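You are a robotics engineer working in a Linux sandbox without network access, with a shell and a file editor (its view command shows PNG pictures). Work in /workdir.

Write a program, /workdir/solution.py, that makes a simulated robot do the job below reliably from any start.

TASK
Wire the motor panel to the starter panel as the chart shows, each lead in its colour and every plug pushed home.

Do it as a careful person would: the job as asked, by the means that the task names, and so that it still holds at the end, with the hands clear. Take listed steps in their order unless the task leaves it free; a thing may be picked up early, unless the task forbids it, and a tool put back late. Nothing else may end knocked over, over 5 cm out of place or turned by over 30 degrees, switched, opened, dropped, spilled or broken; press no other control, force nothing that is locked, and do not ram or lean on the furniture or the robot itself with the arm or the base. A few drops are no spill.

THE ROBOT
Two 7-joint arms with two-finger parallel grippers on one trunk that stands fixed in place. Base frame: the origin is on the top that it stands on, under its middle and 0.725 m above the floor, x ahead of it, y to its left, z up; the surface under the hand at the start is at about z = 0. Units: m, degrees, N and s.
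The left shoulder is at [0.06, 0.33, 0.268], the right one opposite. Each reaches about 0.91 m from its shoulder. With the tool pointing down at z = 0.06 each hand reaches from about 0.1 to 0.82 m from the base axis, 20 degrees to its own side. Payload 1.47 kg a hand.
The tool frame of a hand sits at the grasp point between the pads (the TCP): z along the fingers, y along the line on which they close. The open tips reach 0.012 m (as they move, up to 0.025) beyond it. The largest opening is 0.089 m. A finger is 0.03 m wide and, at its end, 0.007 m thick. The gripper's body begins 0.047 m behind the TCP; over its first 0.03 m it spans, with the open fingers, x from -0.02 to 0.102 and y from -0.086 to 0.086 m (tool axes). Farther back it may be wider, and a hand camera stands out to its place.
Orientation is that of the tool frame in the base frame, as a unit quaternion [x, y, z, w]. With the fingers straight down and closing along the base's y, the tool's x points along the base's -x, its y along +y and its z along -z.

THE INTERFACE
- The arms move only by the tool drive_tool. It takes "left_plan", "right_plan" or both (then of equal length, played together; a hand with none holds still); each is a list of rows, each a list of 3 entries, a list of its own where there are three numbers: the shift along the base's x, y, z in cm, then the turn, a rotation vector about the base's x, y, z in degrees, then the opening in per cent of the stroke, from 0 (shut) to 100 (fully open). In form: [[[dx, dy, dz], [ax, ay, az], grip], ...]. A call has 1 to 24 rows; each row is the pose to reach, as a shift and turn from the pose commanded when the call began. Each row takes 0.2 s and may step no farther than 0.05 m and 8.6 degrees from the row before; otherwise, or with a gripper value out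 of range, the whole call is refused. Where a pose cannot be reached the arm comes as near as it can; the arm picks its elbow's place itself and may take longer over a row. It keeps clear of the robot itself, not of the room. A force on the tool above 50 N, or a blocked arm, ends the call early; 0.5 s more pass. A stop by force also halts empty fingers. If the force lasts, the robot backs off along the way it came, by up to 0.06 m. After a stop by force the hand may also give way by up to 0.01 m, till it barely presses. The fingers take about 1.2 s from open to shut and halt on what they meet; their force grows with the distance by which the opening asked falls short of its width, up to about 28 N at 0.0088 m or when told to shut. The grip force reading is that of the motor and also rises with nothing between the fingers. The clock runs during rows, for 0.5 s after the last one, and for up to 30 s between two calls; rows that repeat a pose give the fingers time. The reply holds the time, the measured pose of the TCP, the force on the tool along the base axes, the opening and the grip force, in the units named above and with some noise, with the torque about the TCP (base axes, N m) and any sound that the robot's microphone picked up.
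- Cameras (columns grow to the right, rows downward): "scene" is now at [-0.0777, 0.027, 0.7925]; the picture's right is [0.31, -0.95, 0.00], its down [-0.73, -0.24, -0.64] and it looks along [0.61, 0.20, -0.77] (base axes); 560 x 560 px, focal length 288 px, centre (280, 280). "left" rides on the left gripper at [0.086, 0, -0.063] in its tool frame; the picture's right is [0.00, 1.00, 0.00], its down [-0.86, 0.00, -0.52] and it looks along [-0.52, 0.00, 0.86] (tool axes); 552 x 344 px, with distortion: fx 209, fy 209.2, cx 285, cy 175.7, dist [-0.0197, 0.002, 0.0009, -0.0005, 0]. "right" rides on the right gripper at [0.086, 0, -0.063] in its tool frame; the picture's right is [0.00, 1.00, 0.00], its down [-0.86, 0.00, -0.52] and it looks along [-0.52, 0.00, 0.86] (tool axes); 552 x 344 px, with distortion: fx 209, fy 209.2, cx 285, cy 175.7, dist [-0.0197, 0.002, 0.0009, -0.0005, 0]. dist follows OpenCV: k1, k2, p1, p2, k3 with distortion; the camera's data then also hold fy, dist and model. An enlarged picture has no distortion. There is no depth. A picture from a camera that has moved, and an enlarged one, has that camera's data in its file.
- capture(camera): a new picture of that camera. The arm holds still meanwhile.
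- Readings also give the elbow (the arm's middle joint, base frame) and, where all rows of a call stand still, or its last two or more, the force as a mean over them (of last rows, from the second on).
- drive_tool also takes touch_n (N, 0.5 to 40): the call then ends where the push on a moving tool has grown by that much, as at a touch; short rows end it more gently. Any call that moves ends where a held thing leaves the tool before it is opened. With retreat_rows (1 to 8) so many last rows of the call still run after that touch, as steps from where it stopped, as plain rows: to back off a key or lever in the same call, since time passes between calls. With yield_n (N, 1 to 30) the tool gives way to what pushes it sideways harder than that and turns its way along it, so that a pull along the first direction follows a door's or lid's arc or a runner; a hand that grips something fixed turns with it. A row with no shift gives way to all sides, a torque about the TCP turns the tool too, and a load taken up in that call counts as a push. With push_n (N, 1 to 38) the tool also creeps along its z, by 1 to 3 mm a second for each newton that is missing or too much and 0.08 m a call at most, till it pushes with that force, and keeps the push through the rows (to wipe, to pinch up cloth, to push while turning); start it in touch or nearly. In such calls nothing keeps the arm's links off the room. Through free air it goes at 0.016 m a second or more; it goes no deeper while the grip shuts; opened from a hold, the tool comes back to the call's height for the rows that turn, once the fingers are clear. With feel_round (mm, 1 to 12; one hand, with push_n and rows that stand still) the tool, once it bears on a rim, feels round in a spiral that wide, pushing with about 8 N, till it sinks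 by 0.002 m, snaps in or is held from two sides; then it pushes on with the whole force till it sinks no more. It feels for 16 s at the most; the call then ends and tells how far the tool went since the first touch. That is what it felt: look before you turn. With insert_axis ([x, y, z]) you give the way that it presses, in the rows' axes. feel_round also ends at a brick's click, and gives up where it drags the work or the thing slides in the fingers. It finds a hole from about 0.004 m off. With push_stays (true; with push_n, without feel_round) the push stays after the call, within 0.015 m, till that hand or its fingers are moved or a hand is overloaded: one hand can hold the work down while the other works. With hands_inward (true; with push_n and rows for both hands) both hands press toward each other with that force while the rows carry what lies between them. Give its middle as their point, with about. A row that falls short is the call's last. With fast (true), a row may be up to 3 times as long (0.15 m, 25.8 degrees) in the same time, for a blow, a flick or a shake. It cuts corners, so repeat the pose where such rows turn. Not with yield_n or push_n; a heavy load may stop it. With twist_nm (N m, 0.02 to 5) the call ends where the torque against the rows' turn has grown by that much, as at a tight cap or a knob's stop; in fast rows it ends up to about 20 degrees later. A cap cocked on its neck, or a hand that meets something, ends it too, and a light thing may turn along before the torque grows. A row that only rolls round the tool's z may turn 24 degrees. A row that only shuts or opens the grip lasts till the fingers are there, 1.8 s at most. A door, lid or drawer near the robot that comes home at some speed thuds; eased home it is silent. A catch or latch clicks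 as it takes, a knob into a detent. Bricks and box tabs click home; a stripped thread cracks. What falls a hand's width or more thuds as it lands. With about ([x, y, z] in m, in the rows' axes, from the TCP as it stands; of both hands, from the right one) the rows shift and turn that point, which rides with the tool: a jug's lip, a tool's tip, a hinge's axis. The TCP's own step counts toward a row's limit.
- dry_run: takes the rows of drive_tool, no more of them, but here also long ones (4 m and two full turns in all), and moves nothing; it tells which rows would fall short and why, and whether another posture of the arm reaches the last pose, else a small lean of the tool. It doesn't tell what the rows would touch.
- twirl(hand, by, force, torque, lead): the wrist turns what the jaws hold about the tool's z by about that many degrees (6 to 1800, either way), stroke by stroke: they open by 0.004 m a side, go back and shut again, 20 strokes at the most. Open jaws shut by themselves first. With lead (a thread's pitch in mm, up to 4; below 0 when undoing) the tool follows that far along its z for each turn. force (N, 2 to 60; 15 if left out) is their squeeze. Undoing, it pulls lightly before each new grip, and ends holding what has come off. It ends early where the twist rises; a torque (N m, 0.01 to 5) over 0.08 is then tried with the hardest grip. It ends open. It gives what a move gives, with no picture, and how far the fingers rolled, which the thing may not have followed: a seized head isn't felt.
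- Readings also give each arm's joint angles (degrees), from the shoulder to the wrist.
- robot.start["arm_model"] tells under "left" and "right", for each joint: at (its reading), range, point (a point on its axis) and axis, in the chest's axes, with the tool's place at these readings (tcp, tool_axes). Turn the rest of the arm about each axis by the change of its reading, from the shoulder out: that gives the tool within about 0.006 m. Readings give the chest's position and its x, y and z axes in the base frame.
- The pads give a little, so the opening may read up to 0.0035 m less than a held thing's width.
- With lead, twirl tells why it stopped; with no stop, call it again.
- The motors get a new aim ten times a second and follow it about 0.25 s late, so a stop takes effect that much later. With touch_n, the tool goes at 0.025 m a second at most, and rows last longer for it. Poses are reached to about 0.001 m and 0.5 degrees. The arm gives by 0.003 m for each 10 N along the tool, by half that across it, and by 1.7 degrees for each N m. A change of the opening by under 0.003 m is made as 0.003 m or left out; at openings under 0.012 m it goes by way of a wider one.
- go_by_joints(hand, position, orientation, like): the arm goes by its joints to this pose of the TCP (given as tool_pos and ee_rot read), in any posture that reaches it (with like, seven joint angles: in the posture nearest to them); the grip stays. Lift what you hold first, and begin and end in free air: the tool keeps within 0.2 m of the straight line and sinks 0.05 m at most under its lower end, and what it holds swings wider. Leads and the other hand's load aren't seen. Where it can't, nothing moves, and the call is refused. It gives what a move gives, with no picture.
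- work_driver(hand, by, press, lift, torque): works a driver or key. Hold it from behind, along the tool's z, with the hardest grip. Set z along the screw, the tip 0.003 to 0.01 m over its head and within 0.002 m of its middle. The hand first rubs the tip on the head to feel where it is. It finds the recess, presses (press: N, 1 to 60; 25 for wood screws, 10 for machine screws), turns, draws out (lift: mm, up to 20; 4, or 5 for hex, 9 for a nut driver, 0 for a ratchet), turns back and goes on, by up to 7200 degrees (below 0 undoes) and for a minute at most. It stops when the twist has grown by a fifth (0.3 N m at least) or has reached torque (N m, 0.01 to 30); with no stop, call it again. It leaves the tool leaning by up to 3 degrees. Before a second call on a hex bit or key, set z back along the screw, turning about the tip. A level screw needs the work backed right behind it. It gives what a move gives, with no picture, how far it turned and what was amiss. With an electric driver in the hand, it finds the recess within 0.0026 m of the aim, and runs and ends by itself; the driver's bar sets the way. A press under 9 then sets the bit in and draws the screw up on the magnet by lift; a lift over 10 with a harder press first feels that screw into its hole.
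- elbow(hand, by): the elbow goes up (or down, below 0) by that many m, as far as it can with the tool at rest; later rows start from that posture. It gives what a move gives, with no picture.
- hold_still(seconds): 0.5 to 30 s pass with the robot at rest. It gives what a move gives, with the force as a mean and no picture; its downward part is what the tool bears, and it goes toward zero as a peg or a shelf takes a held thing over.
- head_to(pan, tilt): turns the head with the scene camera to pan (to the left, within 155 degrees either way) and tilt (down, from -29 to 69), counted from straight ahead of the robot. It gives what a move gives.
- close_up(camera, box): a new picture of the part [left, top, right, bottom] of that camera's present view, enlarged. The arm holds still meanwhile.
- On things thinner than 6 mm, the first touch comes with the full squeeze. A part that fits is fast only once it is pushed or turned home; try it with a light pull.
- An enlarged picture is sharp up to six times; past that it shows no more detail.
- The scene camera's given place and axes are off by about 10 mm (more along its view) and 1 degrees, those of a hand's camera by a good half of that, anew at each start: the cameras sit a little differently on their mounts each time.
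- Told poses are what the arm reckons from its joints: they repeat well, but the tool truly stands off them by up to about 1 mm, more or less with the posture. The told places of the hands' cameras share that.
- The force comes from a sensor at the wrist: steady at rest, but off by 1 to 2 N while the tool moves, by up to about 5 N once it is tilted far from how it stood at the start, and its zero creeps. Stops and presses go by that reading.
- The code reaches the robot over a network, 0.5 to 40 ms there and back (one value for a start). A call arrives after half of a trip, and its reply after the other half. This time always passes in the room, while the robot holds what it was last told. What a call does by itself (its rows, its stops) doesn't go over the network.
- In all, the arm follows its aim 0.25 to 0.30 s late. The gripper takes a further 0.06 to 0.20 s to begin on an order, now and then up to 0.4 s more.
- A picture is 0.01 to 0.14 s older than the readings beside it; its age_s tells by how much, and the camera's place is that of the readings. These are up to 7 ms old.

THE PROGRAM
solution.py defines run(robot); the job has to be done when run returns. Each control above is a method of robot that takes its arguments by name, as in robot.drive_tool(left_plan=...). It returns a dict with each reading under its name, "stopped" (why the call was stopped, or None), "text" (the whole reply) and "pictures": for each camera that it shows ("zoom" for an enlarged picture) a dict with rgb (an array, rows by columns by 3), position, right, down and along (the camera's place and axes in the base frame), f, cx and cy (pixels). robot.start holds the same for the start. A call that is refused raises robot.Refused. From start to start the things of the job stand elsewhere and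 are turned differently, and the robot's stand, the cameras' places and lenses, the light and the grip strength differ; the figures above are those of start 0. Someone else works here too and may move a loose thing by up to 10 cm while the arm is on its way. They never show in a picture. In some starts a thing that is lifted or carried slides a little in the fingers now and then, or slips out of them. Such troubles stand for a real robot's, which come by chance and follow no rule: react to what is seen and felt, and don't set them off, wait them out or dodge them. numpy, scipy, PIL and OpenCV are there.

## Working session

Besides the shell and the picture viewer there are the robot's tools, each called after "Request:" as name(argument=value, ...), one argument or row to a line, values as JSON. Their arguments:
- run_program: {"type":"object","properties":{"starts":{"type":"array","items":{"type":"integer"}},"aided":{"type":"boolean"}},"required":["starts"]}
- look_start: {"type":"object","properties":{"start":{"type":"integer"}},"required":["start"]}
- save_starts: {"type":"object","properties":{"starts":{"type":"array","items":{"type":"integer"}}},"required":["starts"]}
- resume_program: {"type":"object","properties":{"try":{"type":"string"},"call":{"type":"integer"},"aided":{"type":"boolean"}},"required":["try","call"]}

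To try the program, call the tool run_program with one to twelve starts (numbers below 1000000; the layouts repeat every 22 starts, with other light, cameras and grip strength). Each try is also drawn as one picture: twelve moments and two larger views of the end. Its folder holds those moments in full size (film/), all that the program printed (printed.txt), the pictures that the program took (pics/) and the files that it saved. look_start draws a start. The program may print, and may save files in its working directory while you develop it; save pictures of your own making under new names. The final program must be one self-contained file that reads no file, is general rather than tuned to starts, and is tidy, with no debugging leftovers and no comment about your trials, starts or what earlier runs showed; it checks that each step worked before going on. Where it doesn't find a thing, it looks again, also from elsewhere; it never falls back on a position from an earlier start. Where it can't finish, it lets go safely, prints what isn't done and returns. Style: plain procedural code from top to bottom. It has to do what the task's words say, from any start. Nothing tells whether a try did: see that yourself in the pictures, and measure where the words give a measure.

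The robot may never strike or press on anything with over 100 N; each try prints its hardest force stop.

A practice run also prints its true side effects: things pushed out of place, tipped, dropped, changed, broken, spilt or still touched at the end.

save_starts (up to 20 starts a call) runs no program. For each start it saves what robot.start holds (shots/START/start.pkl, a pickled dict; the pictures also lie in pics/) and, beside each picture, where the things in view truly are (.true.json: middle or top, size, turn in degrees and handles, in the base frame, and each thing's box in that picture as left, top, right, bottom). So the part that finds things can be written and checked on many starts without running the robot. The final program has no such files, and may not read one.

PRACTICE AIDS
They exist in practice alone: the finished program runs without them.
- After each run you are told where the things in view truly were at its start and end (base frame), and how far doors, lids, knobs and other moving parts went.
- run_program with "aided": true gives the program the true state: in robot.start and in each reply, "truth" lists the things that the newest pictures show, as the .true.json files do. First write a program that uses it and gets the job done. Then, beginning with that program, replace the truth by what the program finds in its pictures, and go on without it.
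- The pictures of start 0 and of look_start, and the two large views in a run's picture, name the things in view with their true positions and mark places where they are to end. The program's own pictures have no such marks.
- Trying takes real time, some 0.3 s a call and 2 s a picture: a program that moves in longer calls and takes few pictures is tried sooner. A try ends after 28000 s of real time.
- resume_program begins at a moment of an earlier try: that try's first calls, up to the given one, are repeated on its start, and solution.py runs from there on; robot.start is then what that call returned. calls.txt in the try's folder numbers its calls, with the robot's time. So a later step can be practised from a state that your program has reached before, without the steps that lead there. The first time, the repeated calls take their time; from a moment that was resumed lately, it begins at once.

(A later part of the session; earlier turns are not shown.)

Request:
run_program(
  starts=[26,27,28,31,32,35,38,39,40,43,29,37],
)

```text
start 26: the program ran to its end; ended at 1468 s after 714 calls; force stops 0; side effects: sd brown a on the floor; sd brown b on the floor; picture: runs/023_start26/film.png
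truly, at the start (base frame, m): brown test lead middle [0.498, 0.303, 0.003]; brown plug middle [0.524, 0.182, 0.006], turned 179.0 degrees; brown plug middle [0.468, 0.183, 0.006], turned 179.0 degrees; black test lead middle [0.795, 0.237, 0.003]; black plug middle [0.853, 0.128, 0.006], turned -165.0 degrees; black plug middle [0.799, 0.114, 0.006], turned -165.0 degrees; grey test lead middle [0.28, 0.334, 0.003]; grey plug middle [0.338, 0.225, 0.006], turned -168.0 degrees; grey plug middle [0.284, 0.212, 0.007], turned -168.0 degrees; red test lead middle [0.691, 0.301, 0.003]; red plug middle [0.714, 0.18, 0.006], turned 177.0 degrees; red plug middle [0.658, 0.183, 0.006], turned 177.0 degrees; yellow test lead middle [0.252, 0.306, 0.004]; yellow plug middle [0.24, 0.184, 0.006], turned 162.0 degrees; yellow plug middle [0.187, 0.202, 0.006], turned 161.0 degrees; blue test lead middle [0.593, 0.253, 0.003]
truly, at the end (base frame, m): brown test lead middle [0.648, 0.561, -0.72]; brown plug middle [0.53, 0.637, -0.719], turned -100.0 degrees; black test lead middle [0.565, 0.18, 0.036]; black plug middle [0.436, 0.088, 0.05], turned 171.0 degrees; black plug middle [0.7, 0.088, 0.05], turned -180.0 degrees; grey test lead middle [0.532, 0.179, 0.034]; grey plug middle [0.402, 0.088, 0.05], turned 90.0 degrees; grey plug middle [0.666, 0.088, 0.05], turned -180.0 degrees; red test lead middle [0.483, 0.166, 0.031]; red plug middle [0.334, 0.088, 0.05], turned 85.0 degrees; red plug middle [0.632, 0.088, 0.05], turned -180.0 degrees; yellow test lead middle [0.447, 0.169, 0.04]; yellow plug middle [0.3, 0.088, 0.05], turned 131.0 degrees; yellow plug middle [0.598, 0.088, 0.05], turned -180.0 degrees; blue test lead middle [0.466, 0.194, 0.022]; blue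 plug middle [0.564, 0.088, 0.05], turned -180.0 degrees
Not wired: brown.
seated 12 1467.9

start 27: the program ran to its end; ended at 1242 s after 611 calls; force stops 0; side effects: none; picture: runs/023_start27/film.png
truly, at the start (base frame, m): brown test lead middle [0.473, 0.32, 0.003]; brown plug middle [0.528, 0.21, 0.006], turned -167.0 degrees; brown plug middle [0.473, 0.197, 0.006], turned -167.0 degrees; black test lead middle [0.841, 0.261, 0.003]; black plug middle [0.872, 0.142, 0.006], turned -178.0 degrees; black plug middle [0.816, 0.141, 0.006], turned -178.0 degrees; grey test lead middle [0.307, 0.255, 0.003]; grey plug middle [0.339, 0.136, 0.006], turned -178.0 degrees; grey plug middle [0.283, 0.134, 0.006], turned -178.0 degrees; red test lead middle [0.746, 0.268, 0.003]; red plug middle [0.785, 0.151, 0.006], turned -175.0 degrees; red plug middle [0.729, 0.146, 0.006], turned -175.0 degrees; yellow test lead middle [0.187, 0.29, 0.003]; yellow plug middle [0.193, 0.168, 0.006], turned 170.0 degrees; yellow plug middle [0.138, 0.178, 0.006], turned 170.0 degrees; blue test lead middle [0.657, 0.293, 0.003]
truly, at the end (base frame, m): brown test lead middle [0.6, 0.176, 0.027]; brown plug middle [0.47, 0.088, 0.05], turned 65.0 degrees; brown plug middle [0.734, 0.088, 0.05], turned -180.0 degrees; black test lead middle [0.566, 0.18, 0.038]; black plug middle [0.436, 0.088, 0.05], turned -143.0 degrees; black plug middle [0.7, 0.088, 0.05], turned 180.0 degrees; grey test lead middle [0.534, 0.181, 0.025]; grey plug middle [0.666, 0.088, 0.05], turned -180.0 degrees; grey plug middle [0.402, 0.088, 0.05], turned 180.0 degrees; red test lead middle [0.483, 0.168, 0.033]; red plug middle [0.334, 0.088, 0.05], turned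 0.0 degrees; red plug middle [0.632, 0.088, 0.05], turned -180.0 degrees; yellow test lead middle [0.446, 0.15, 0.046]; yellow plug middle [0.598, 0.088, 0.05], turned -174.0 degrees; yellow plug middle [0.3, 0.088, 0.05], turned 0.0 degrees; blue test lead middle [0.465, 0.196, 0.031]
All seven leads are wired.
seated 14 1242.4

start 28: the program ran to its end; ended at 2284 s after 985 calls; force stops 0; side effects: sd brown a on the floor; sd brown b on the floor; picture: runs/023_start28/film.png
truly, at the start (base frame, m): brown test lead middle [0.503, 0.298, 0.003]; brown plug middle [0.514, 0.175, 0.006], turned 175.0 degrees; brown plug middle [0.465, 0.182, 0.006], turned 170.0 degrees; black test lead middle [0.734, 0.312, 0.005]; black plug middle [0.815, 0.224, 0.006], turned -148.0 degrees; black plug middle [0.78, 0.197, 0.006], turned -153.0 degrees; grey test lead middle [0.259, 0.347, 0.003]; grey plug middle [0.311, 0.225, 0.006], turned -165.0 degrees; grey plug middle [0.255, 0.235, 0.006], turned -161.0 degrees; red test lead middle [0.702, 0.298, 0.004]; red plug middle [0.723, 0.165, 0.006], turned -180.0 degrees; red plug middle [0.661, 0.194, 0.006], turned -179.0 degrees; yellow test lead middle [0.209, 0.271, 0.003]; yellow plug middle [0.206, 0.151, 0.006], turned 163.0 degrees; yellow plug middle [0.15, 0.16, 0.006], turned 161.0 degrees; blue test lead middle [0.59, 0.279, 0.003]
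truly, at the end (base frame, m): black test lead middle [0.723, 0.312, 0.003]; black plug middle [0.811, 0.232, 0.006], turned -145.0 degrees; black plug middle [0.779, 0.202, 0.006], turned -143.0 degrees; grey test lead middle [0.668, 0.206, 0.015]; grey plug middle [0.553, 0.213, 0.006], turned 63.0 degrees; grey plug middle [0.666, 0.088, 0.05], turned 180.0 degrees; red test lead middle [0.482, 0.17, 0.041]; red plug middle [0.334, 0.088, 0.05], turned 0.0 degrees; red plug middle [0.632, 0.088, 0.05], turned -180.0 degrees; yellow test lead middle [0.208, 0.271, 0.003]; yellow plug middle [0.207, 0.152, 0.006], turned 164.0 degrees; yellow plug middle [0.15, 0.16, 0.006], turned 162.0 degrees; blue test lead middle [0.462, 0.19, 0.032]; blue plug middle [0.368, 0.088, 0.05], turned 24.0 degrees; blue plug middle [0.564, 0.088, 0.05], turned -180.0 degrees; green test lead middle [0.399, 0.181, 0.024]
Not wired: brown, black, grey, yellow.
seated 7 2284.5

start 31: the program ran to its end; ended at 1652 s after 779 calls; force stops 0; side effects: none; picture: runs/023_start31/film.png
truly, at the start (base frame, m): brown test lead middle [0.481, 0.322, 0.003]; brown plug middle [0.52, 0.201, 0.006], turned -167.0 degrees; brown plug middle [0.473, 0.206, 0.006], turned -171.0 degrees; black test lead middle [0.822, 0.324, 0.003]; black plug middle [0.804, 0.202, 0.006], turned 159.0 degrees; black plug middle [0.752, 0.222, 0.006], turned 159.0 degrees; grey test lead middle [0.297, 0.326, 0.003]; grey plug middle [0.342, 0.211, 0.006], turned -172.0 degrees; grey plug middle [0.286, 0.203, 0.006], turned -172.0 degrees; red test lead middle [0.681, 0.259, 0.003]; red plug middle [0.726, 0.144, 0.006], turned -172.0 degrees; red plug middle [0.67,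 0.137, 0.006], turned -172.0 degrees; yellow test lead middle [0.093, 0.116, 0.003]; yellow plug middle [0.176, 0.026, 0.006], turned -151.0 degrees; yellow plug middle [0.127, -0.002, 0.006], turned -151.0 degrees; blue test lead middle [0.589, 0.293, 0.003]
truly, at the end (base frame, m): brown test lead middle [0.596, 0.146, 0.035]; brown plug middle [0.47, 0.088, 0.05], turned 1.0 degrees; brown plug middle [0.734, 0.088, 0.05], turned 31.0 degrees; black test lead middle [0.566, 0.175, 0.032]; black plug middle [0.436, 0.088, 0.05], turned 67.0 degrees; black plug middle [0.7, 0.088, 0.05], turned -180.0 degrees; grey test lead middle [0.537, 0.185, 0.041]; grey plug middle [0.666, 0.088, 0.05], turned 125.0 degrees; grey plug middle [0.402, 0.088, 0.05], turned 180.0 degrees; red test lead middle [0.399, 0.152, 0.023]; red plug middle [0.424, 0.248, 0.01], turned 154.0 degrees; red plug middle [0.42, 0.283, 0.007], turned 152.0 degrees; yellow test lead middle [0.448, 0.167, 0.033]; yellow plug middle [0.3, 0.088, 0.05], turned 103.0 degrees; yellow plug middle [0.598, 0.088, 0.05], turned -180.0 degrees; blue test lead middle [0.461, 0.186, 0.026]
Not wired: red.
seated 12 1652.4

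start 32: the program ran to its end; ended at 1690 s after 818 calls; force stops 0; side effects: none; picture: runs/023_start32/film.png
truly, at the start (base frame, m): brown test lead middle [0.516, 0.263, 0.004]; brown plug middle [0.519, 0.145, 0.006], turned 167.0 degrees; brown plug middle [0.465, 0.146, 0.006], turned 168.0 degrees; black test lead middle [0.829, 0.246, 0.003]; black plug middle [0.87, 0.13, 0.006], turned -173.0 degrees; black plug middle [0.815, 0.123, 0.006], turned -173.0 degrees; grey test lead middle [0.266, 0.324, 0.003]; grey plug middle [0.327, 0.217, 0.006], turned -164.0 degrees; grey plug middle [0.273, 0.201, 0.006], turned -164.0 degrees; red test lead middle [0.726, 0.244, 0.003]; red plug middle [0.751, 0.124, 0.006], turned 178.0 degrees; red plug middle [0.695, 0.126, 0.006], turned 178.0 degrees; yellow test lead middle [0.21, 0.174, 0.003]; yellow plug middle [0.213, 0.051, 0.006], turned 168.0 degrees; yellow plug middle [0.158, 0.063, 0.006], turned 168.0 degrees; blue test lead middle [0.583, 0.286, 0.004]
truly, at the end (base frame, m): brown test lead middle [0.597, 0.182, 0.031]; brown plug middle [0.734, 0.088, 0.05], turned -180.0 degrees; brown plug middle [0.47, 0.088, 0.05], turned -180.0 degrees; black test lead middle [0.566, 0.181, 0.035]; black plug middle [0.436, 0.089, 0.05], turned -1.0 degrees; black plug middle [0.7, 0.088, 0.05], turned -179.0 degrees; grey test lead middle [0.53, 0.184, 0.033]; grey plug middle [0.402, 0.088, 0.05], turned -1.0 degrees; grey plug middle [0.666, 0.088, 0.05], turned -180.0 degrees; red test lead middle [0.483, 0.169, 0.03]; red plug middle [0.334, 0.088, 0.05], turned 0.0 degrees; red plug middle [0.632, 0.088, 0.05], turned -180.0 degrees; yellow test lead middle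 [0.448, 0.165, 0.028]; yellow plug middle [0.3, 0.088, 0.05], turned 49.0 degrees; yellow plug middle [0.598, 0.088, 0.05], turned -180.0 degrees; blue test lead middle [0.458, 0.192, 0.03]
All seven leads are wired.
seated 14 1689.5

start 35: the program ran to its end; ended at 26 s after 26 calls; force stops 0; side effects: none; picture: runs/023_start35/film.png
truly, at the start (base frame, m): brown test lead middle [0.516, 0.268, 0.003]; brown plug middle [0.537, 0.147, 0.006], turned 177.0 degrees; brown plug middle [0.481, 0.15, 0.006], turned 177.0 degrees; black test lead middle [0.745, 0.276, 0.005]; black plug middle [0.783, 0.158, 0.006], turned -151.0 degrees; grey test lead middle [0.289, 0.259, 0.003]; grey plug middle [0.322, 0.14, 0.006], turned -178.0 degrees; grey plug middle [0.266, 0.138, 0.006], turned -178.0 degrees; red test lead middle [0.712, 0.26, 0.003]; red plug middle [0.734, 0.129, 0.006], turned 178.0 degrees; red plug middle [0.673, 0.154, 0.006], turned -177.0 degrees; yellow test lead middle [0.207, 0.129, 0.003]; yellow plug middle [0.2, 0.006, 0.006], turned 164.0 degrees; yellow plug middle [0.146, 0.022, 0.006], turned 164.0 degrees; blue test lead middle [0.594, 0.268, 0.003]; blue plug middle [0.63, 0.15, 0.006], turned -176.0 degrees
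truly, at the end (base frame, m): brown test lead middle [0.516, 0.268, 0.003]; brown plug middle [0.537, 0.147, 0.006], turned 177.0 degrees; brown plug middle [0.481, 0.15, 0.006], turned 177.0 degrees; black test lead middle [0.745, 0.276, 0.005]; black plug middle [0.829, 0.188, 0.006], turned -147.0 degrees; black plug middle [0.783, 0.158, 0.006], turned -151.0 degrees; grey test lead middle [0.289, 0.259, 0.003]; grey plug middle [0.322, 0.14, 0.006], turned -178.0 degrees; grey plug middle [0.266, 0.138, 0.006], turned -178.0 degrees; red test lead middle [0.712, 0.26, 0.003]; red plug middle [0.734, 0.129, 0.006], turned 178.0 degrees; red plug middle [0.673, 0.154, 0.006], turned -177.0 degrees; yellow test lead middle [0.207, 0.129, 0.003]; yellow plug middle [0.2, 0.006, 0.006], turned 164.0 degrees; yellow plug middle [0.146, 0.022, 0.006], turned 164.0 degrees; blue test lead middle [0.594, 0.268, 0.003]
Nothing is wired: the panels or the chart could not be made out.

start 38: the program ran to its end; ended at 913 s after 437 calls; force stops 0; side effects: sd black a on the floor; sd black b on the floor; sd blue a on the floor; sd blue b on the floor; picture: runs/023_start38/film.png
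truly, at the start (base frame, m): brown test lead middle [0.495, 0.312, 0.003]; brown plug middle [0.519, 0.191, 0.006], turned 178.0 degrees; brown plug middle [0.463, 0.193, 0.006], turned 178.0 degrees; black test lead middle [0.859, 0.235, 0.003]; black plug middle [0.839, 0.114, 0.006], turned 158.0 degrees; black plug middle [0.787, 0.135, 0.006], turned 158.0 degrees; grey test lead middle [0.354, 0.326, 0.004]; grey plug middle [0.305, 0.227, 0.006], turned 136.0 degrees; grey plug middle [0.27, 0.227, 0.006], turned 148.0 degrees; red test lead middle [0.703, 0.277, 0.003]; red plug middle [0.717, 0.155, 0.006], turned 173.0 degrees; red plug middle [0.661, 0.162, 0.006], turned 173.0 degrees; yellow test lead middle [0.172, 0.159, 0.003]; yellow plug middle [0.175, 0.036, 0.006], turned 168.0 degrees; yellow plug middle [0.12, 0.047, 0.006], turned 168.0 degrees; blue test lead middle [0.595, 0.301, 0.003]
truly, at the end (base frame, m): brown test lead middle [0.595, 0.172, 0.026]; brown plug middle [0.47, 0.088, 0.05], turned 0.0 degrees; black test lead middle [0.506, 0.577, -0.719]; black plug middle [0.6, 0.454, -0.719], turned -147.0 degrees; black plug middle [0.4, 0.485, -0.719], turned 153.0 degrees; grey test lead middle [0.537, 0.183, 0.028]; grey plug middle [0.666, 0.088, 0.05], turned -180.0 degrees; grey plug middle [0.402, 0.088, 0.05], turned 180.0 degrees; red test lead middle [0.483, 0.17, 0.04]; red plug middle [0.334, 0.088, 0.05], turned 0.0 degrees; red plug middle [0.632, 0.088, 0.05], turned -180.0 degrees; yellow test lead middle [0.448, 0.164, 0.029]; yellow plug middle [0.3, 0.088, 0.05], turned 91.0 degrees; yellow plug middle [0.598, 0.088, 0.05], turned -180.0 degrees; blue test lead middle [0.519, 0.566, -0.721]; blue plug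 middle [0.362, 0.62, -0.718], turned -95.0 degrees
Not wired: black, blue.
seated 10 913.3

start 39: the program ran to its end; ended at 1418 s after 675 calls; force stops 0; side effects: sd black a on the floor; sd black b on the floor; picture: runs/023_start39/film.png
truly, at the start (base frame, m): brown test lead middle [0.485, 0.328, 0.003]; brown plug middle [0.527, 0.207, 0.006], turned -166.0 degrees; brown plug middle [0.479, 0.213, 0.006], turned -167.0 degrees; black test lead middle [0.841, 0.221, 0.003]; black plug middle [0.871, 0.102, 0.006], turned -179.0 degrees; black plug middle [0.815, 0.101, 0.006], turned -179.0 degrees; grey test lead middle [0.319, 0.287, 0.003]; grey plug middle [0.34, 0.165, 0.006], turned 176.0 degrees; grey plug middle [0.284, 0.169, 0.006], turned 176.0 degrees; red test lead middle [0.743, 0.251, 0.003]; red plug middle [0.778, 0.134, 0.006], turned -177.0 degrees; red plug middle [0.722, 0.13, 0.006], turned -177.0 degrees; yellow test lead middle [0.125, 0.133, 0.003]; yellow plug middle [0.183, 0.025, 0.006], turned -165.0 degrees; yellow plug middle [0.129, 0.01, 0.006], turned -165.0 degrees; blue test lead middle [0.623, 0.28, 0.003]
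truly, at the end (base frame, m): brown test lead middle [0.596, 0.171, 0.026]; brown plug middle [0.47, 0.088, 0.05], turned 0.0 degrees; brown plug middle [0.734, 0.088, 0.05], turned -180.0 degrees; black test lead middle [0.643, 0.371, -0.722]; black plug middle [0.499, 0.409, -0.719], turned 61.0 degrees; black plug middle [0.692, 0.518, -0.719], turned -9.0 degrees; grey test lead middle [0.538, 0.181, 0.025]; grey plug middle [0.666, 0.088, 0.05], turned -180.0 degrees; grey plug middle [0.402, 0.088, 0.05], turned 180.0 degrees; red test lead middle [0.481, 0.169, 0.039]; red plug middle [0.334, 0.088, 0.05], turned 3.0 degrees; red plug middle [0.632, 0.088, 0.05], turned -180.0 degrees; yellow test lead middle [0.449, 0.166, 0.031]; yellow plug middle [0.3, 0.088, 0.05], turned 40.0 degrees; yellow plug middle [0.598, 0.088, 0.05], turned -179.0 degrees; blue test lead middle [0.47, 0.196, 0.037]
Not wired: black.
seated 12 1418.0

start 40: the program ran to its end; ended at 1309 s after 618 calls; force stops 0; side effects: sd green a on the floor; sd green b on the floor; picture: runs/023_start40/film.png
truly, at the start (base frame, m): brown test lead middle [0.513, 0.28, 0.003]; brown plug middle [0.539, 0.16, 0.006], turned 179.0 degrees; brown plug middle [0.483, 0.161, 0.006], turned 179.0 degrees; black test lead middle [0.77, 0.213, 0.003]; black plug middle [0.832, 0.108, 0.006], turned -162.0 degrees; black plug middle [0.779, 0.09, 0.006], turned -162.0 degrees; grey test lead middle [0.332, 0.369, 0.001]; grey plug middle [0.397, 0.26, 0.006], turned -160.0 degrees; grey plug middle [0.342, 0.25, 0.007], turned -160.0 degrees; red test lead middle [0.691, 0.251, 0.003]; red plug middle [0.727, 0.134, 0.006], turned -175.0 degrees; red plug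 middle [0.671, 0.129, 0.006], turned -175.0 degrees; yellow test lead middle [0.15, 0.143, 0.003]; yellow plug middle [0.21, 0.035, 0.006], turned -164.0 degrees; yellow plug middle [0.156, 0.02, 0.006], turned -164.0 degrees; blue test lead middle [0.614, 0.266, 0.003]
truly, at the end (base frame, m): brown test lead middle [0.6, 0.177, 0.027]; brown plug middle [0.47, 0.088, 0.05], turned 9.0 degrees; brown plug middle [0.734, 0.088, 0.05], turned -180.0 degrees; black test lead middle [0.565, 0.181, 0.044]; black plug middle [0.436, 0.088, 0.05], turned 0.0 degrees; black plug middle [0.7, 0.088, 0.05], turned -180.0 degrees; grey test lead middle [0.533, 0.177, 0.029]; grey plug middle [0.402, 0.088, 0.05], turned -54.0 degrees; grey plug middle [0.666, 0.088, 0.05], turned 180.0 degrees; red test lead middle [0.483, 0.17, 0.038]; red plug middle [0.334, 0.088, 0.05], turned 0.0 degrees; red plug middle [0.632, 0.088, 0.05], turned -180.0 degrees; yellow test lead middle [0.448, 0.167, 0.034]; yellow plug middle [0.3, 0.088, 0.05], turned 75.0 degrees; yellow plug middle [0.598, 0.088, 0.05], turned -180.0 degrees; blue test lead middle [0.462, 0.19, 0.033]
Not wired: green.
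seated 12 1308.5

start 43: the program ran to its end; ended at 1411 s after 671 calls; force stops 0; side effects: sd red a on the floor; sd red b on the floor; picture: runs/023_start43/film.png
truly, at the start (base frame, m): brown test lead middle [0.502, 0.247, 0.003]; brown plug middle [0.531, 0.128, 0.006], turned -180.0 degrees; brown plug middle [0.475, 0.127, 0.006], turned -180.0 degrees; black test lead middle [0.799, 0.294, 0.003]; black plug middle [0.826, 0.174, 0.006], turned 179.0 degrees; black plug middle [0.77, 0.175, 0.006], turned 179.0 degrees; grey test lead middle [0.288, 0.286, 0.003]; grey plug middle [0.325, 0.169, 0.006], turned -176.0 degrees; grey plug middle [0.269, 0.165, 0.006], turned -176.0 degrees; red test lead middle [0.689, 0.251, 0.003]; red plug middle [0.721, 0.132, 0.006], turned -178.0 degrees; red plug middle [0.665, 0.131, 0.006], turned -178.0 degrees; yellow test lead middle [0.21, 0.319, 0.003]; yellow plug middle [0.227, 0.197, 0.006], turned 174.0 degrees; yellow plug middle [0.171, 0.202, 0.006], turned 174.0 degrees; blue test lead middle [0.607, 0.28, 0.003]
truly, at the end (base frame, m): brown test lead middle [0.599, 0.176, 0.024]; brown plug middle [0.47, 0.088, 0.05], turned 0.0 degrees; brown plug middle [0.734, 0.088, 0.05], turned -180.0 degrees; black test lead middle [0.565, 0.18, 0.035]; black plug middle [0.436, 0.088, 0.05], turned 12.0 degrees; black plug middle [0.7, 0.088, 0.05], turned -180.0 degrees; grey test lead middle [0.533, 0.178, 0.028]; grey plug middle [0.402, 0.088, 0.05], turned 8.0 degrees; grey plug middle [0.666, 0.088, 0.05], turned -180.0 degrees; red plug middle [0.361, 0.435, -0.719], turned -45.0 degrees; red plug middle [0.386, 0.428, -0.719], turned 75.0 degrees; yellow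 test lead middle [0.448, 0.169, 0.047]; yellow plug middle [0.3, 0.088, 0.05], turned 0.0 degrees; yellow plug middle [0.598, 0.088, 0.05], turned -180.0 degrees; blue test lead middle [0.473, 0.193, 0.024]; blue plug middle [0.564, 0.088, 0.05], turned -180.0 degrees
Not wired: red.
seated 12 1411.4

start 29: the program ran to its end; ended at 29 s after 26 calls; force stops 0; side effects: none; picture: runs/023_start29/film.png
truly, at the start (base frame, m): brown test lead middle [0.494, 0.273, 0.003]; brown plug middle [0.516, 0.151, 0.006], turned 177.0 degrees; brown plug middle [0.46, 0.154, 0.006], turned 177.0 degrees; black test lead middle [0.836, 0.216, 0.003]; black plug middle [0.867, 0.097, 0.006], turned -178.0 degrees; black plug middle [0.811, 0.095, 0.006], turned -178.0 degrees; grey test lead middle [0.288, 0.281, 0.005]; grey plug middle [0.336, 0.166, 0.006], turned -171.0 degrees; grey plug middle [0.284, 0.16, 0.006], turned -168.0 degrees; red test lead middle [0.695, 0.267, 0.003]; red plug middle [0.726, 0.148, 0.006], turned -178.0 degrees; red plug middle [0.67, 0.147, 0.006], turned -178.0 degrees; yellow test lead middle [0.212, 0.223, 0.004]; yellow plug middle [0.19, 0.103, 0.006], turned 159.0 degrees; yellow plug middle [0.14, 0.124, 0.006], turned 157.0 degrees; blue test lead middle [0.591, 0.297, 0.003]
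truly, at the end (base frame, m): brown test lead middle [0.494, 0.273, 0.003]; brown plug middle [0.516, 0.151, 0.006], turned 177.0 degrees; brown plug middle [0.46, 0.154, 0.006], turned 177.0 degrees; black test lead middle [0.836, 0.216, 0.003]; black plug middle [0.867, 0.097, 0.006], turned -178.0 degrees; black plug middle [0.811, 0.095, 0.006], turned -178.0 degrees; grey test lead middle [0.288, 0.281, 0.005]; grey plug middle [0.336, 0.166, 0.006], turned -171.0 degrees; grey plug middle [0.284, 0.16, 0.006], turned -168.0 degrees; red test lead middle [0.695, 0.267, 0.003]; red plug middle [0.726, 0.148, 0.006], turned -178.0 degrees; red plug middle [0.67, 0.147, 0.006], turned -178.0 degrees; yellow test lead middle [0.212, 0.223, 0.004]; yellow plug middle [0.19, 0.103, 0.006], turned 159.0 degrees; yellow plug middle [0.14, 0.124, 0.006], turned 157.0 degrees; blue test lead middle [0.591, 0.297, 0.003]
Nothing is wired: the panels or the chart could not be made out.

start 37: the program ran to its end; ended at 1413 s after 668 calls; force stops 0; side effects: sd blue a on the floor; sd blue b on the floor; picture: runs/023_start37/film.png
truly, at the start (base frame, m): brown test lead middle [0.496, 0.273, 0.003]; brown plug middle [0.534, 0.156, 0.006], turned -175.0 degrees; brown plug middle [0.478, 0.151, 0.006], turned -175.0 degrees; black test lead middle [0.773, 0.286, 0.003]; black plug middle [0.828, 0.177, 0.006], turned -166.0 degrees; black plug middle [0.774, 0.163, 0.006], turned -166.0 degrees; grey test lead middle [0.345, 0.247, 0.003]; grey plug middle [0.324, 0.126, 0.006], turned 157.0 degrees; grey plug middle [0.273, 0.148, 0.006], turned 157.0 degrees; red test lead middle [0.653, 0.308, 0.004]; red plug middle [0.718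, 0.2, 0.006], turned -159.0 degrees; red plug middle [0.668, 0.19, 0.006], turned -160.0 degrees; yellow test lead middle [0.117, 0.189, 0.003]; yellow plug middle [0.206, 0.105, 0.006], turned -147.0 degrees; yellow plug middle [0.159, 0.074, 0.006], turned -147.0 degrees; blue test lead middle [0.592, 0.279, 0.004]
truly, at the end (base frame, m): brown test lead middle [0.6, 0.177, 0.025]; brown plug middle [0.47, 0.088, 0.05], turned 0.0 degrees; brown plug middle [0.734, 0.088, 0.05], turned -180.0 degrees; black test lead middle [0.565, 0.181, 0.034]; black plug middle [0.436, 0.088, 0.05], turned 0.0 degrees; black plug middle [0.7, 0.088, 0.05], turned -180.0 degrees; grey test lead middle [0.532, 0.182, 0.042]; grey plug middle [0.402, 0.088, 0.05], turned 0.0 degrees; grey plug middle [0.666, 0.088, 0.05], turned -180.0 degrees; red test lead middle [0.483, 0.172, 0.042]; red plug middle [0.334, 0.088, 0.05], turned -1.0 degrees; red plug middle [0.632, 0.088, 0.05], turned -179.0 degrees; yellow test lead middle [0.45, 0.167, 0.029]; yellow plug middle [0.3, 0.088, 0.05], turned 92.0 degrees; yellow plug middle [0.598, 0.088, 0.05], turned -180.0 degrees; blue plug middle [0.658, 0.299, -0.719], turned -109.0 degrees
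Not wired: blue.
seated 12 1412.9
```

```bash
cd /workdir; ls; ls runs | tail -30; wc -l src/*.py; cat tmp/st.sh
```

```text
build.sh
dev_run_survey.py
dev_trace.py
exp.sh
exp1.py
exp2.py
exp3.py
exp_begin.py
exp_cals.py
exp_common.py
exp_h1.py
exp_h2.py
exp_i1.py
exp_i2.py
exp_ops.py
exp_sw.py
mkcal.py
pics
runs
shots
solution.py
src
src_v1
src_v2
src_v3pre
start0
steps.txt
tmp
018_start14
018_start2
018_start7
019_start0
019_start1
019_start11
019_start12
019_start14
019_start15
019_start19
019_start2
019_start20
019_start3
019_start7
019_start8
020_start1
021_start8
022_start14
023_start26
023_start27
023_start28
023_start29
023_start31
023_start32
023_start35
023_start37
023_start38
023_start39
023_start40
023_start43
   50 src/p0_head.py
   51 src/p1_cam.py
   99 src/p2_sock.py
  191 src/p3_leads.py
   70 src/p3z_chart.py
  137 src/p4_move.py
   57 src/p5_start.py
  194 src/p6_plan.py
  266 src/p7_work.py
 1115 total
#!/bin/bash
cd /workdir; r=$1; shift
for s in "$@"; do python tmp/steps.py ${r}_start$s; done | sed -E 's/ ! proud \[[^]]*\]/ V/g; s/! posture/P/g; s/socket /s/; s/landing /L/; s/,buried / b/; s/colour //; s/([0-9]\.[0-9]{3})[0-9]+/\1/g; s/(\.[0-9]{3})[0-9]+/\1/g; s/! press /p/g; s/! second push/2nd/g; s/! lay/lay/; s/ +/ /g' | cut -c1-200
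```

```bash
cd /workdir; cat src/p0_head.py src/p1_cam.py src/p2_sock.py
```

```text
"""Wires the motor panel to the starter panel as the chart shows."""
from itertools import product

import cv2
import numpy as np
from scipy import ndimage
from scipy.optimize import least_squares, linear_sum_assignment
from scipy.spatial.transform import Rotation as Rot

UP = np.array([0.0, 0.0, 1.0])

# The leads' colours in print, as shares of the paper's red, green and blue.
INKS = {'brown': (0.57, 0.42, 0.35), 'black': (0.31, 0.31, 0.33), 'grey': (0.72, 0.75, 0.79), 'red': (0.92, 0.31, 0.31),
        'yellow': (1.0, 0.92, 0.2), 'blue': (0.27, 0.48, 0.94), 'green': (0.27, 0.72, 0.36)}
COLOURS = list(INKS)

# The panels: height and spacing of the sockets, and the size of a panel's box.
SOCKET_Z, PITCH = 0.05, 0.034
PANEL_HALF, PANEL_DEPTH, PANEL_TOP = 0.127, 0.062, 0.112

# A plug, measured along its axis from its middle toward the pin.
PIN_TIP, BODY_FRONT, BODY_REAR, PLUG_REAR = 0.0285, 0.012, -0.0205, -0.0285
PLUG_WIDTH, PLUG_Z = 0.0124, 0.0062
EVERY_YAW = range(0, 360, 10)

# A cord is followed in steps; so many of them lead from a plug to its middle.
CORD_STEP, HALF_CORD = 0.0075, 25

# The left arm and its hand.
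SHOULDER = np.array([0.06, 0.33, 0.268])
POSTURE = [5, 0, 0, 110, 35, 70, 80]
CAMERA_IN_TOOL = np.array([0.086, 0, -0.063])
FINGER_TIP = 0.0257
OPEN, AJAR, NARROW, SHUT = 100, 24, 17, 0

# The work: how far behind its middle a plug is gripped, the height of the hand that carries it, the room that the
# fingers need beside a wired cord, and how far out from the panels the strip of table lies that no wired cord covers.
GRIP_BACK, CARRY_Z, ROOM, STRIP = 0.011, 0.145, 0.04, 0.225

# The height of the hand at which a lead hangs free, held by a plug and by the middle of its cord.
HANG_BY_PLUG, HANG_BY_CORD = 0.42, 0.245

# How far out from a panel the fingers hold a plug: with its pin just clear, half in and home, and by its neck.
BEFORE_SOCKET, HALF_HOME, HOME, BY_NECK = 0.0455, 0.03, 0.025, 0.059

# The steps of a push, and about how far the arm gives for each newton.
PUSHES, GIVE = (10, 16, 20, 23, 26, 29), 0.00035

# How many steps of work are tried before giving up.
MOST_STEPS = 70


# ---------------------------------------------------------------- cameras

def unit(v):
    return np.asarray(v, float) / np.linalg.norm(v)


def camera(pic, mount):
    """A picture's camera, corrected by the mount's error (turn and shift in the camera's own axes)."""
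    told = np.array([pic['right'], pic['down'], pic['along']], float)
    return {'axes': Rot.from_rotvec(mount[:3]).as_matrix() @ told,
            'at': np.array(pic['position'], float) + mount[3:] @ told,
            'K': np.array([[pic['f'], 0, pic['cx']], [0, pic.get('fy', pic['f']), pic['cy']], [0, 0, 1.0]]),
            'dist': np.array(pic.get('dist', np.zeros(5)), float),
            'rgb': pic['rgb']}


def project(cam, points):
    q = (np.asarray(points, float) - cam['at']) @ cam['axes'].T
    depth = np.maximum(q[..., 2], 1e-4)
    x, y = np.clip(q[..., 0] / depth, -3, 3), np.clip(q[..., 1] / depth, -3, 3)
    k1, k2, p1, p2, k3 = cam['dist']
    r2 = x * x + y * y
    radial = 1 + r2 * (k1 + r2 * (k2 + r2 * k3))
    u = x * radial + 2 * p1 * x * y + p2 * (r2 + 2 * x * x)
    v = y * radial + 2 * p2 * x * y + p1 * (r2 + 2 * y * y)
    K = cam['K']
    return np.stack([K[0, 0] * u + K[0, 2], K[1, 1] * v + K[1, 2]], -1)


def on_plane(cam, pixels, point, normal):
    """Where the rays through these pixels meet a plane."""
    flat = cv2.undistortPoints(np.reshape(pixels, (-1, 1, 2)).astype(float), cam['K'], cam['dist']).reshape(-1, 2)
    rays = np.c_[flat, np.ones(len(flat))] @ cam['axes']
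    hits = cam['at'] + rays * (np.dot(point - cam['at'], normal) / (rays @ normal))[:, None]
    return hits.reshape(np.shape(pixels)[:-1] + (3,))


def grid(corner, across, down, width, height):
    """Points of a plane, one for each pixel of a picture of that plane."""
    return corner + np.arange(width)[None, :, None] * across + np.arange(height)[:, None, None] * down


def sample(cam, points, image=None):
    """The picture (or an image of its size) at these points, and which of them are in view."""
    image = cam['rgb'] if image is None else image
    uv = project(cam, points).astype(np.float32)
    seen = (uv >= 0).all(-1) & (uv[..., 0] <= image.shape[1] - 1) & (uv[..., 1] <= image.shape[0] - 1)
    return cv2.remap(image.astype(np.float32), uv[..., 0], uv[..., 1], cv2.INTER_LINEAR,
                     borderMode=cv2.BORDER_REPLICATE), seen


# ---------------------------------------------------------------- panels and chart

def find_socket_rows(cam):
    """Rows of seven evenly spaced round sockets, as points at the sockets' height."""
    red = cv2.GaussianBlur(cam['rgb'][..., 0], (0, 0), 0.8)
    plate = cv2.morphologyEx(red, cv2.MORPH_CLOSE, np.ones((19, 19), np.uint8))
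    spots = []
    for level in (0.5, 0.6, 0.7):
        for outline in cv2.findContours((red < level * plate).astype(np.uint8), cv2.RETR_LIST, cv2.CHAIN_APPROX_NONE)[0]:
            area = cv2.contourArea(outline)
            if len(outline) < 12 or not 30 < area < 500:
                continue
            middle, (a, b), _ = cv2.fitEllipse(outline)
            if min(a, b) > 0.45 * max(a, b) and abs(area / (np.pi * a * b / 4) - 1) < 0.06:
                spot = on_plane(cam, np.array(middle), SOCKET_Z * UP, UP)
                if all(np.linalg.norm(spot - other) > 0.01 for other in spots):
                    spots.append(spot)
    spots, rows = np.reshape(spots, (-1, 3)), []
    for first in spots:
        for last in spots:
            if abs(np.linalg.norm(last - first) - 6 * PITCH) < 0.025 and np.cross(last - first, cam['at'] - first)[2] > 0:
                row = np.linspace(first, last, 7)
                miss = np.linalg.norm(row[:, None] - spots, axis=2).min(1)
                if (miss < 0.004).sum() >= 6:
                    rows.append((np.minimum(miss, 0.01).sum(), row))
    kept = []
    for _, row in sorted(rows, key=lambda item: item[0]):
        if all(np.linalg.norm(row[3] - other[3]) > 6 * PITCH for other in kept):
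            kept.append(row)
    return sorted(kept, key=lambda row: row[3, 0])


def panel_axes(panel):
    """Unit vectors along a panel's row of sockets and out of its face; a panel is (x, y, z, yaw, pitch)."""
    along = np.array([np.cos(panel[3]), np.sin(panel[3]), 0])
    return along, np.cross(UP, along)


def panel_sockets(panel):
    return panel[:3] + np.arange(-3, 4)[:, None] * panel[4] * panel_axes(panel)[0]


def socket_pixel(cam, guess, along, out):
    """The pixel of a socket's middle, from a circle fitted to its rim; None unless the whole rim shows."""
    step, half = 0.00025, 80
    patch, seen = sample(cam, grid(guess - half * step * (along + UP), step * along, step * UP, 2 * half + 1, 2 * half + 1))
    red = cv2.GaussianBlur(patch[..., 0], (0, 0), 1.5)
    disc = cv2.circle(np.zeros((81, 81), np.float32), (40, 40), 38, 1.0, -1)
    match = cv2.matchTemplate(-red, disc, cv2.TM_CCOEFF_NORMED)
    middle = np.array(cv2.minMaxLoc(match)[3], float) + 40
    turn = np.linspace(0, 2 * np.pi, 48, endpoint=False)
    spokes, radii = np.c_[np.cos(turn), np.sin(turn)], np.arange(26, 53.0)
    for _ in range(2):
        at = (middle + spokes[:, None] * radii[None, :, None]).astype(np.float32)
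        lines = cv2.remap(red, at[..., 0], at[..., 1], cv2.INTER_LINEAR, borderMode=cv2.BORDER_REPLICATE)
        inner, outer = np.median(lines[:, :3]), np.median(lines[:, -5:])
        if outer < 1.4 * inner + 5:
            return None
        rim = radii[0] + np.clip((outer - lines - 0.2 * (outer - inner)) / (0.6 * (outer - inner)), 0, 1).sum(1)
        model = np.c_[spokes, np.ones(48), np.cos(2 * turn), np.sin(2 * turn)]
        fit = np.linalg.lstsq(model, rim, rcond=None)[0]
        middle = middle + fit[:2]
    inside = cv2.circle(np.zeros(seen.shape, np.uint8), tuple(int(v) for v in middle), 48, 1, -1) > 0
    if np.std(rim - model @ fit) > 1.5 or abs(fit[2] - 39) > 6 or not seen[inside].all():
        return None
    return project(cam, guess + (middle[0] - half) * step * along + (middle[1] - half) * step * UP)


def calibrate(pics, panels, mount):
    """Fits the hand camera's mount and both panels to the sockets seen from several sides."""
    for _ in range(3):
        sights = []
        for pic in pics:
            cam, found = camera(pic, mount), {}
            for n, panel in enumerate(panels):
                along, out = panel_axes(panel)
                for k, guess in enumerate(panel_sockets(panel)):
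                    if np.linalg.norm(guess - cam['at']) < 0.42 and unit(cam['at'] - guess) @ out > 0.5:
                        pixel = socket_pixel(cam, guess, along, out)
                        if pixel is not None:
                            found[7 * n + k] = pixel
            if len(found) >= 3:
                sights.append((pic, list(found), np.array(list(found.values()))))

        def misses(x):
            sockets = np.vstack([panel_sockets(x[6:11]), panel_sockets(x[11:16])])
            slack = x[16:].reshape(-1, 6)
            parts = [(project(camera(pic, x[:6] + own), sockets[which]) - pixels).ravel() / 0.15
                     for (pic, which, pixels), own in zip(sights, slack)]
            return np.concatenate(parts + [x[:3] / 0.012, x[3:6] / 0.006, slack[:, :3].ravel() / 0.0008,
                                           slack[:, 3:].ravel() / 0.0003, (x[[8, 13]] - SOCKET_Z) / 0.002])

        fit = least_squares(misses, np.r_[mount, panels[0], panels[1], np.zeros(6 * len(sights))],
                            loss='soft_l1', f_scale=2, x_scale=0.001)
        mount, panels = fit.x[:6], [fit.x[6:11], fit.x[11:16]]
    count = sum(len(which) for _, which, _ in sights)
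    return mount, panels, count, 0.15 * np.median(np.abs(fit.fun[:2 * count])) if count else np.inf
```

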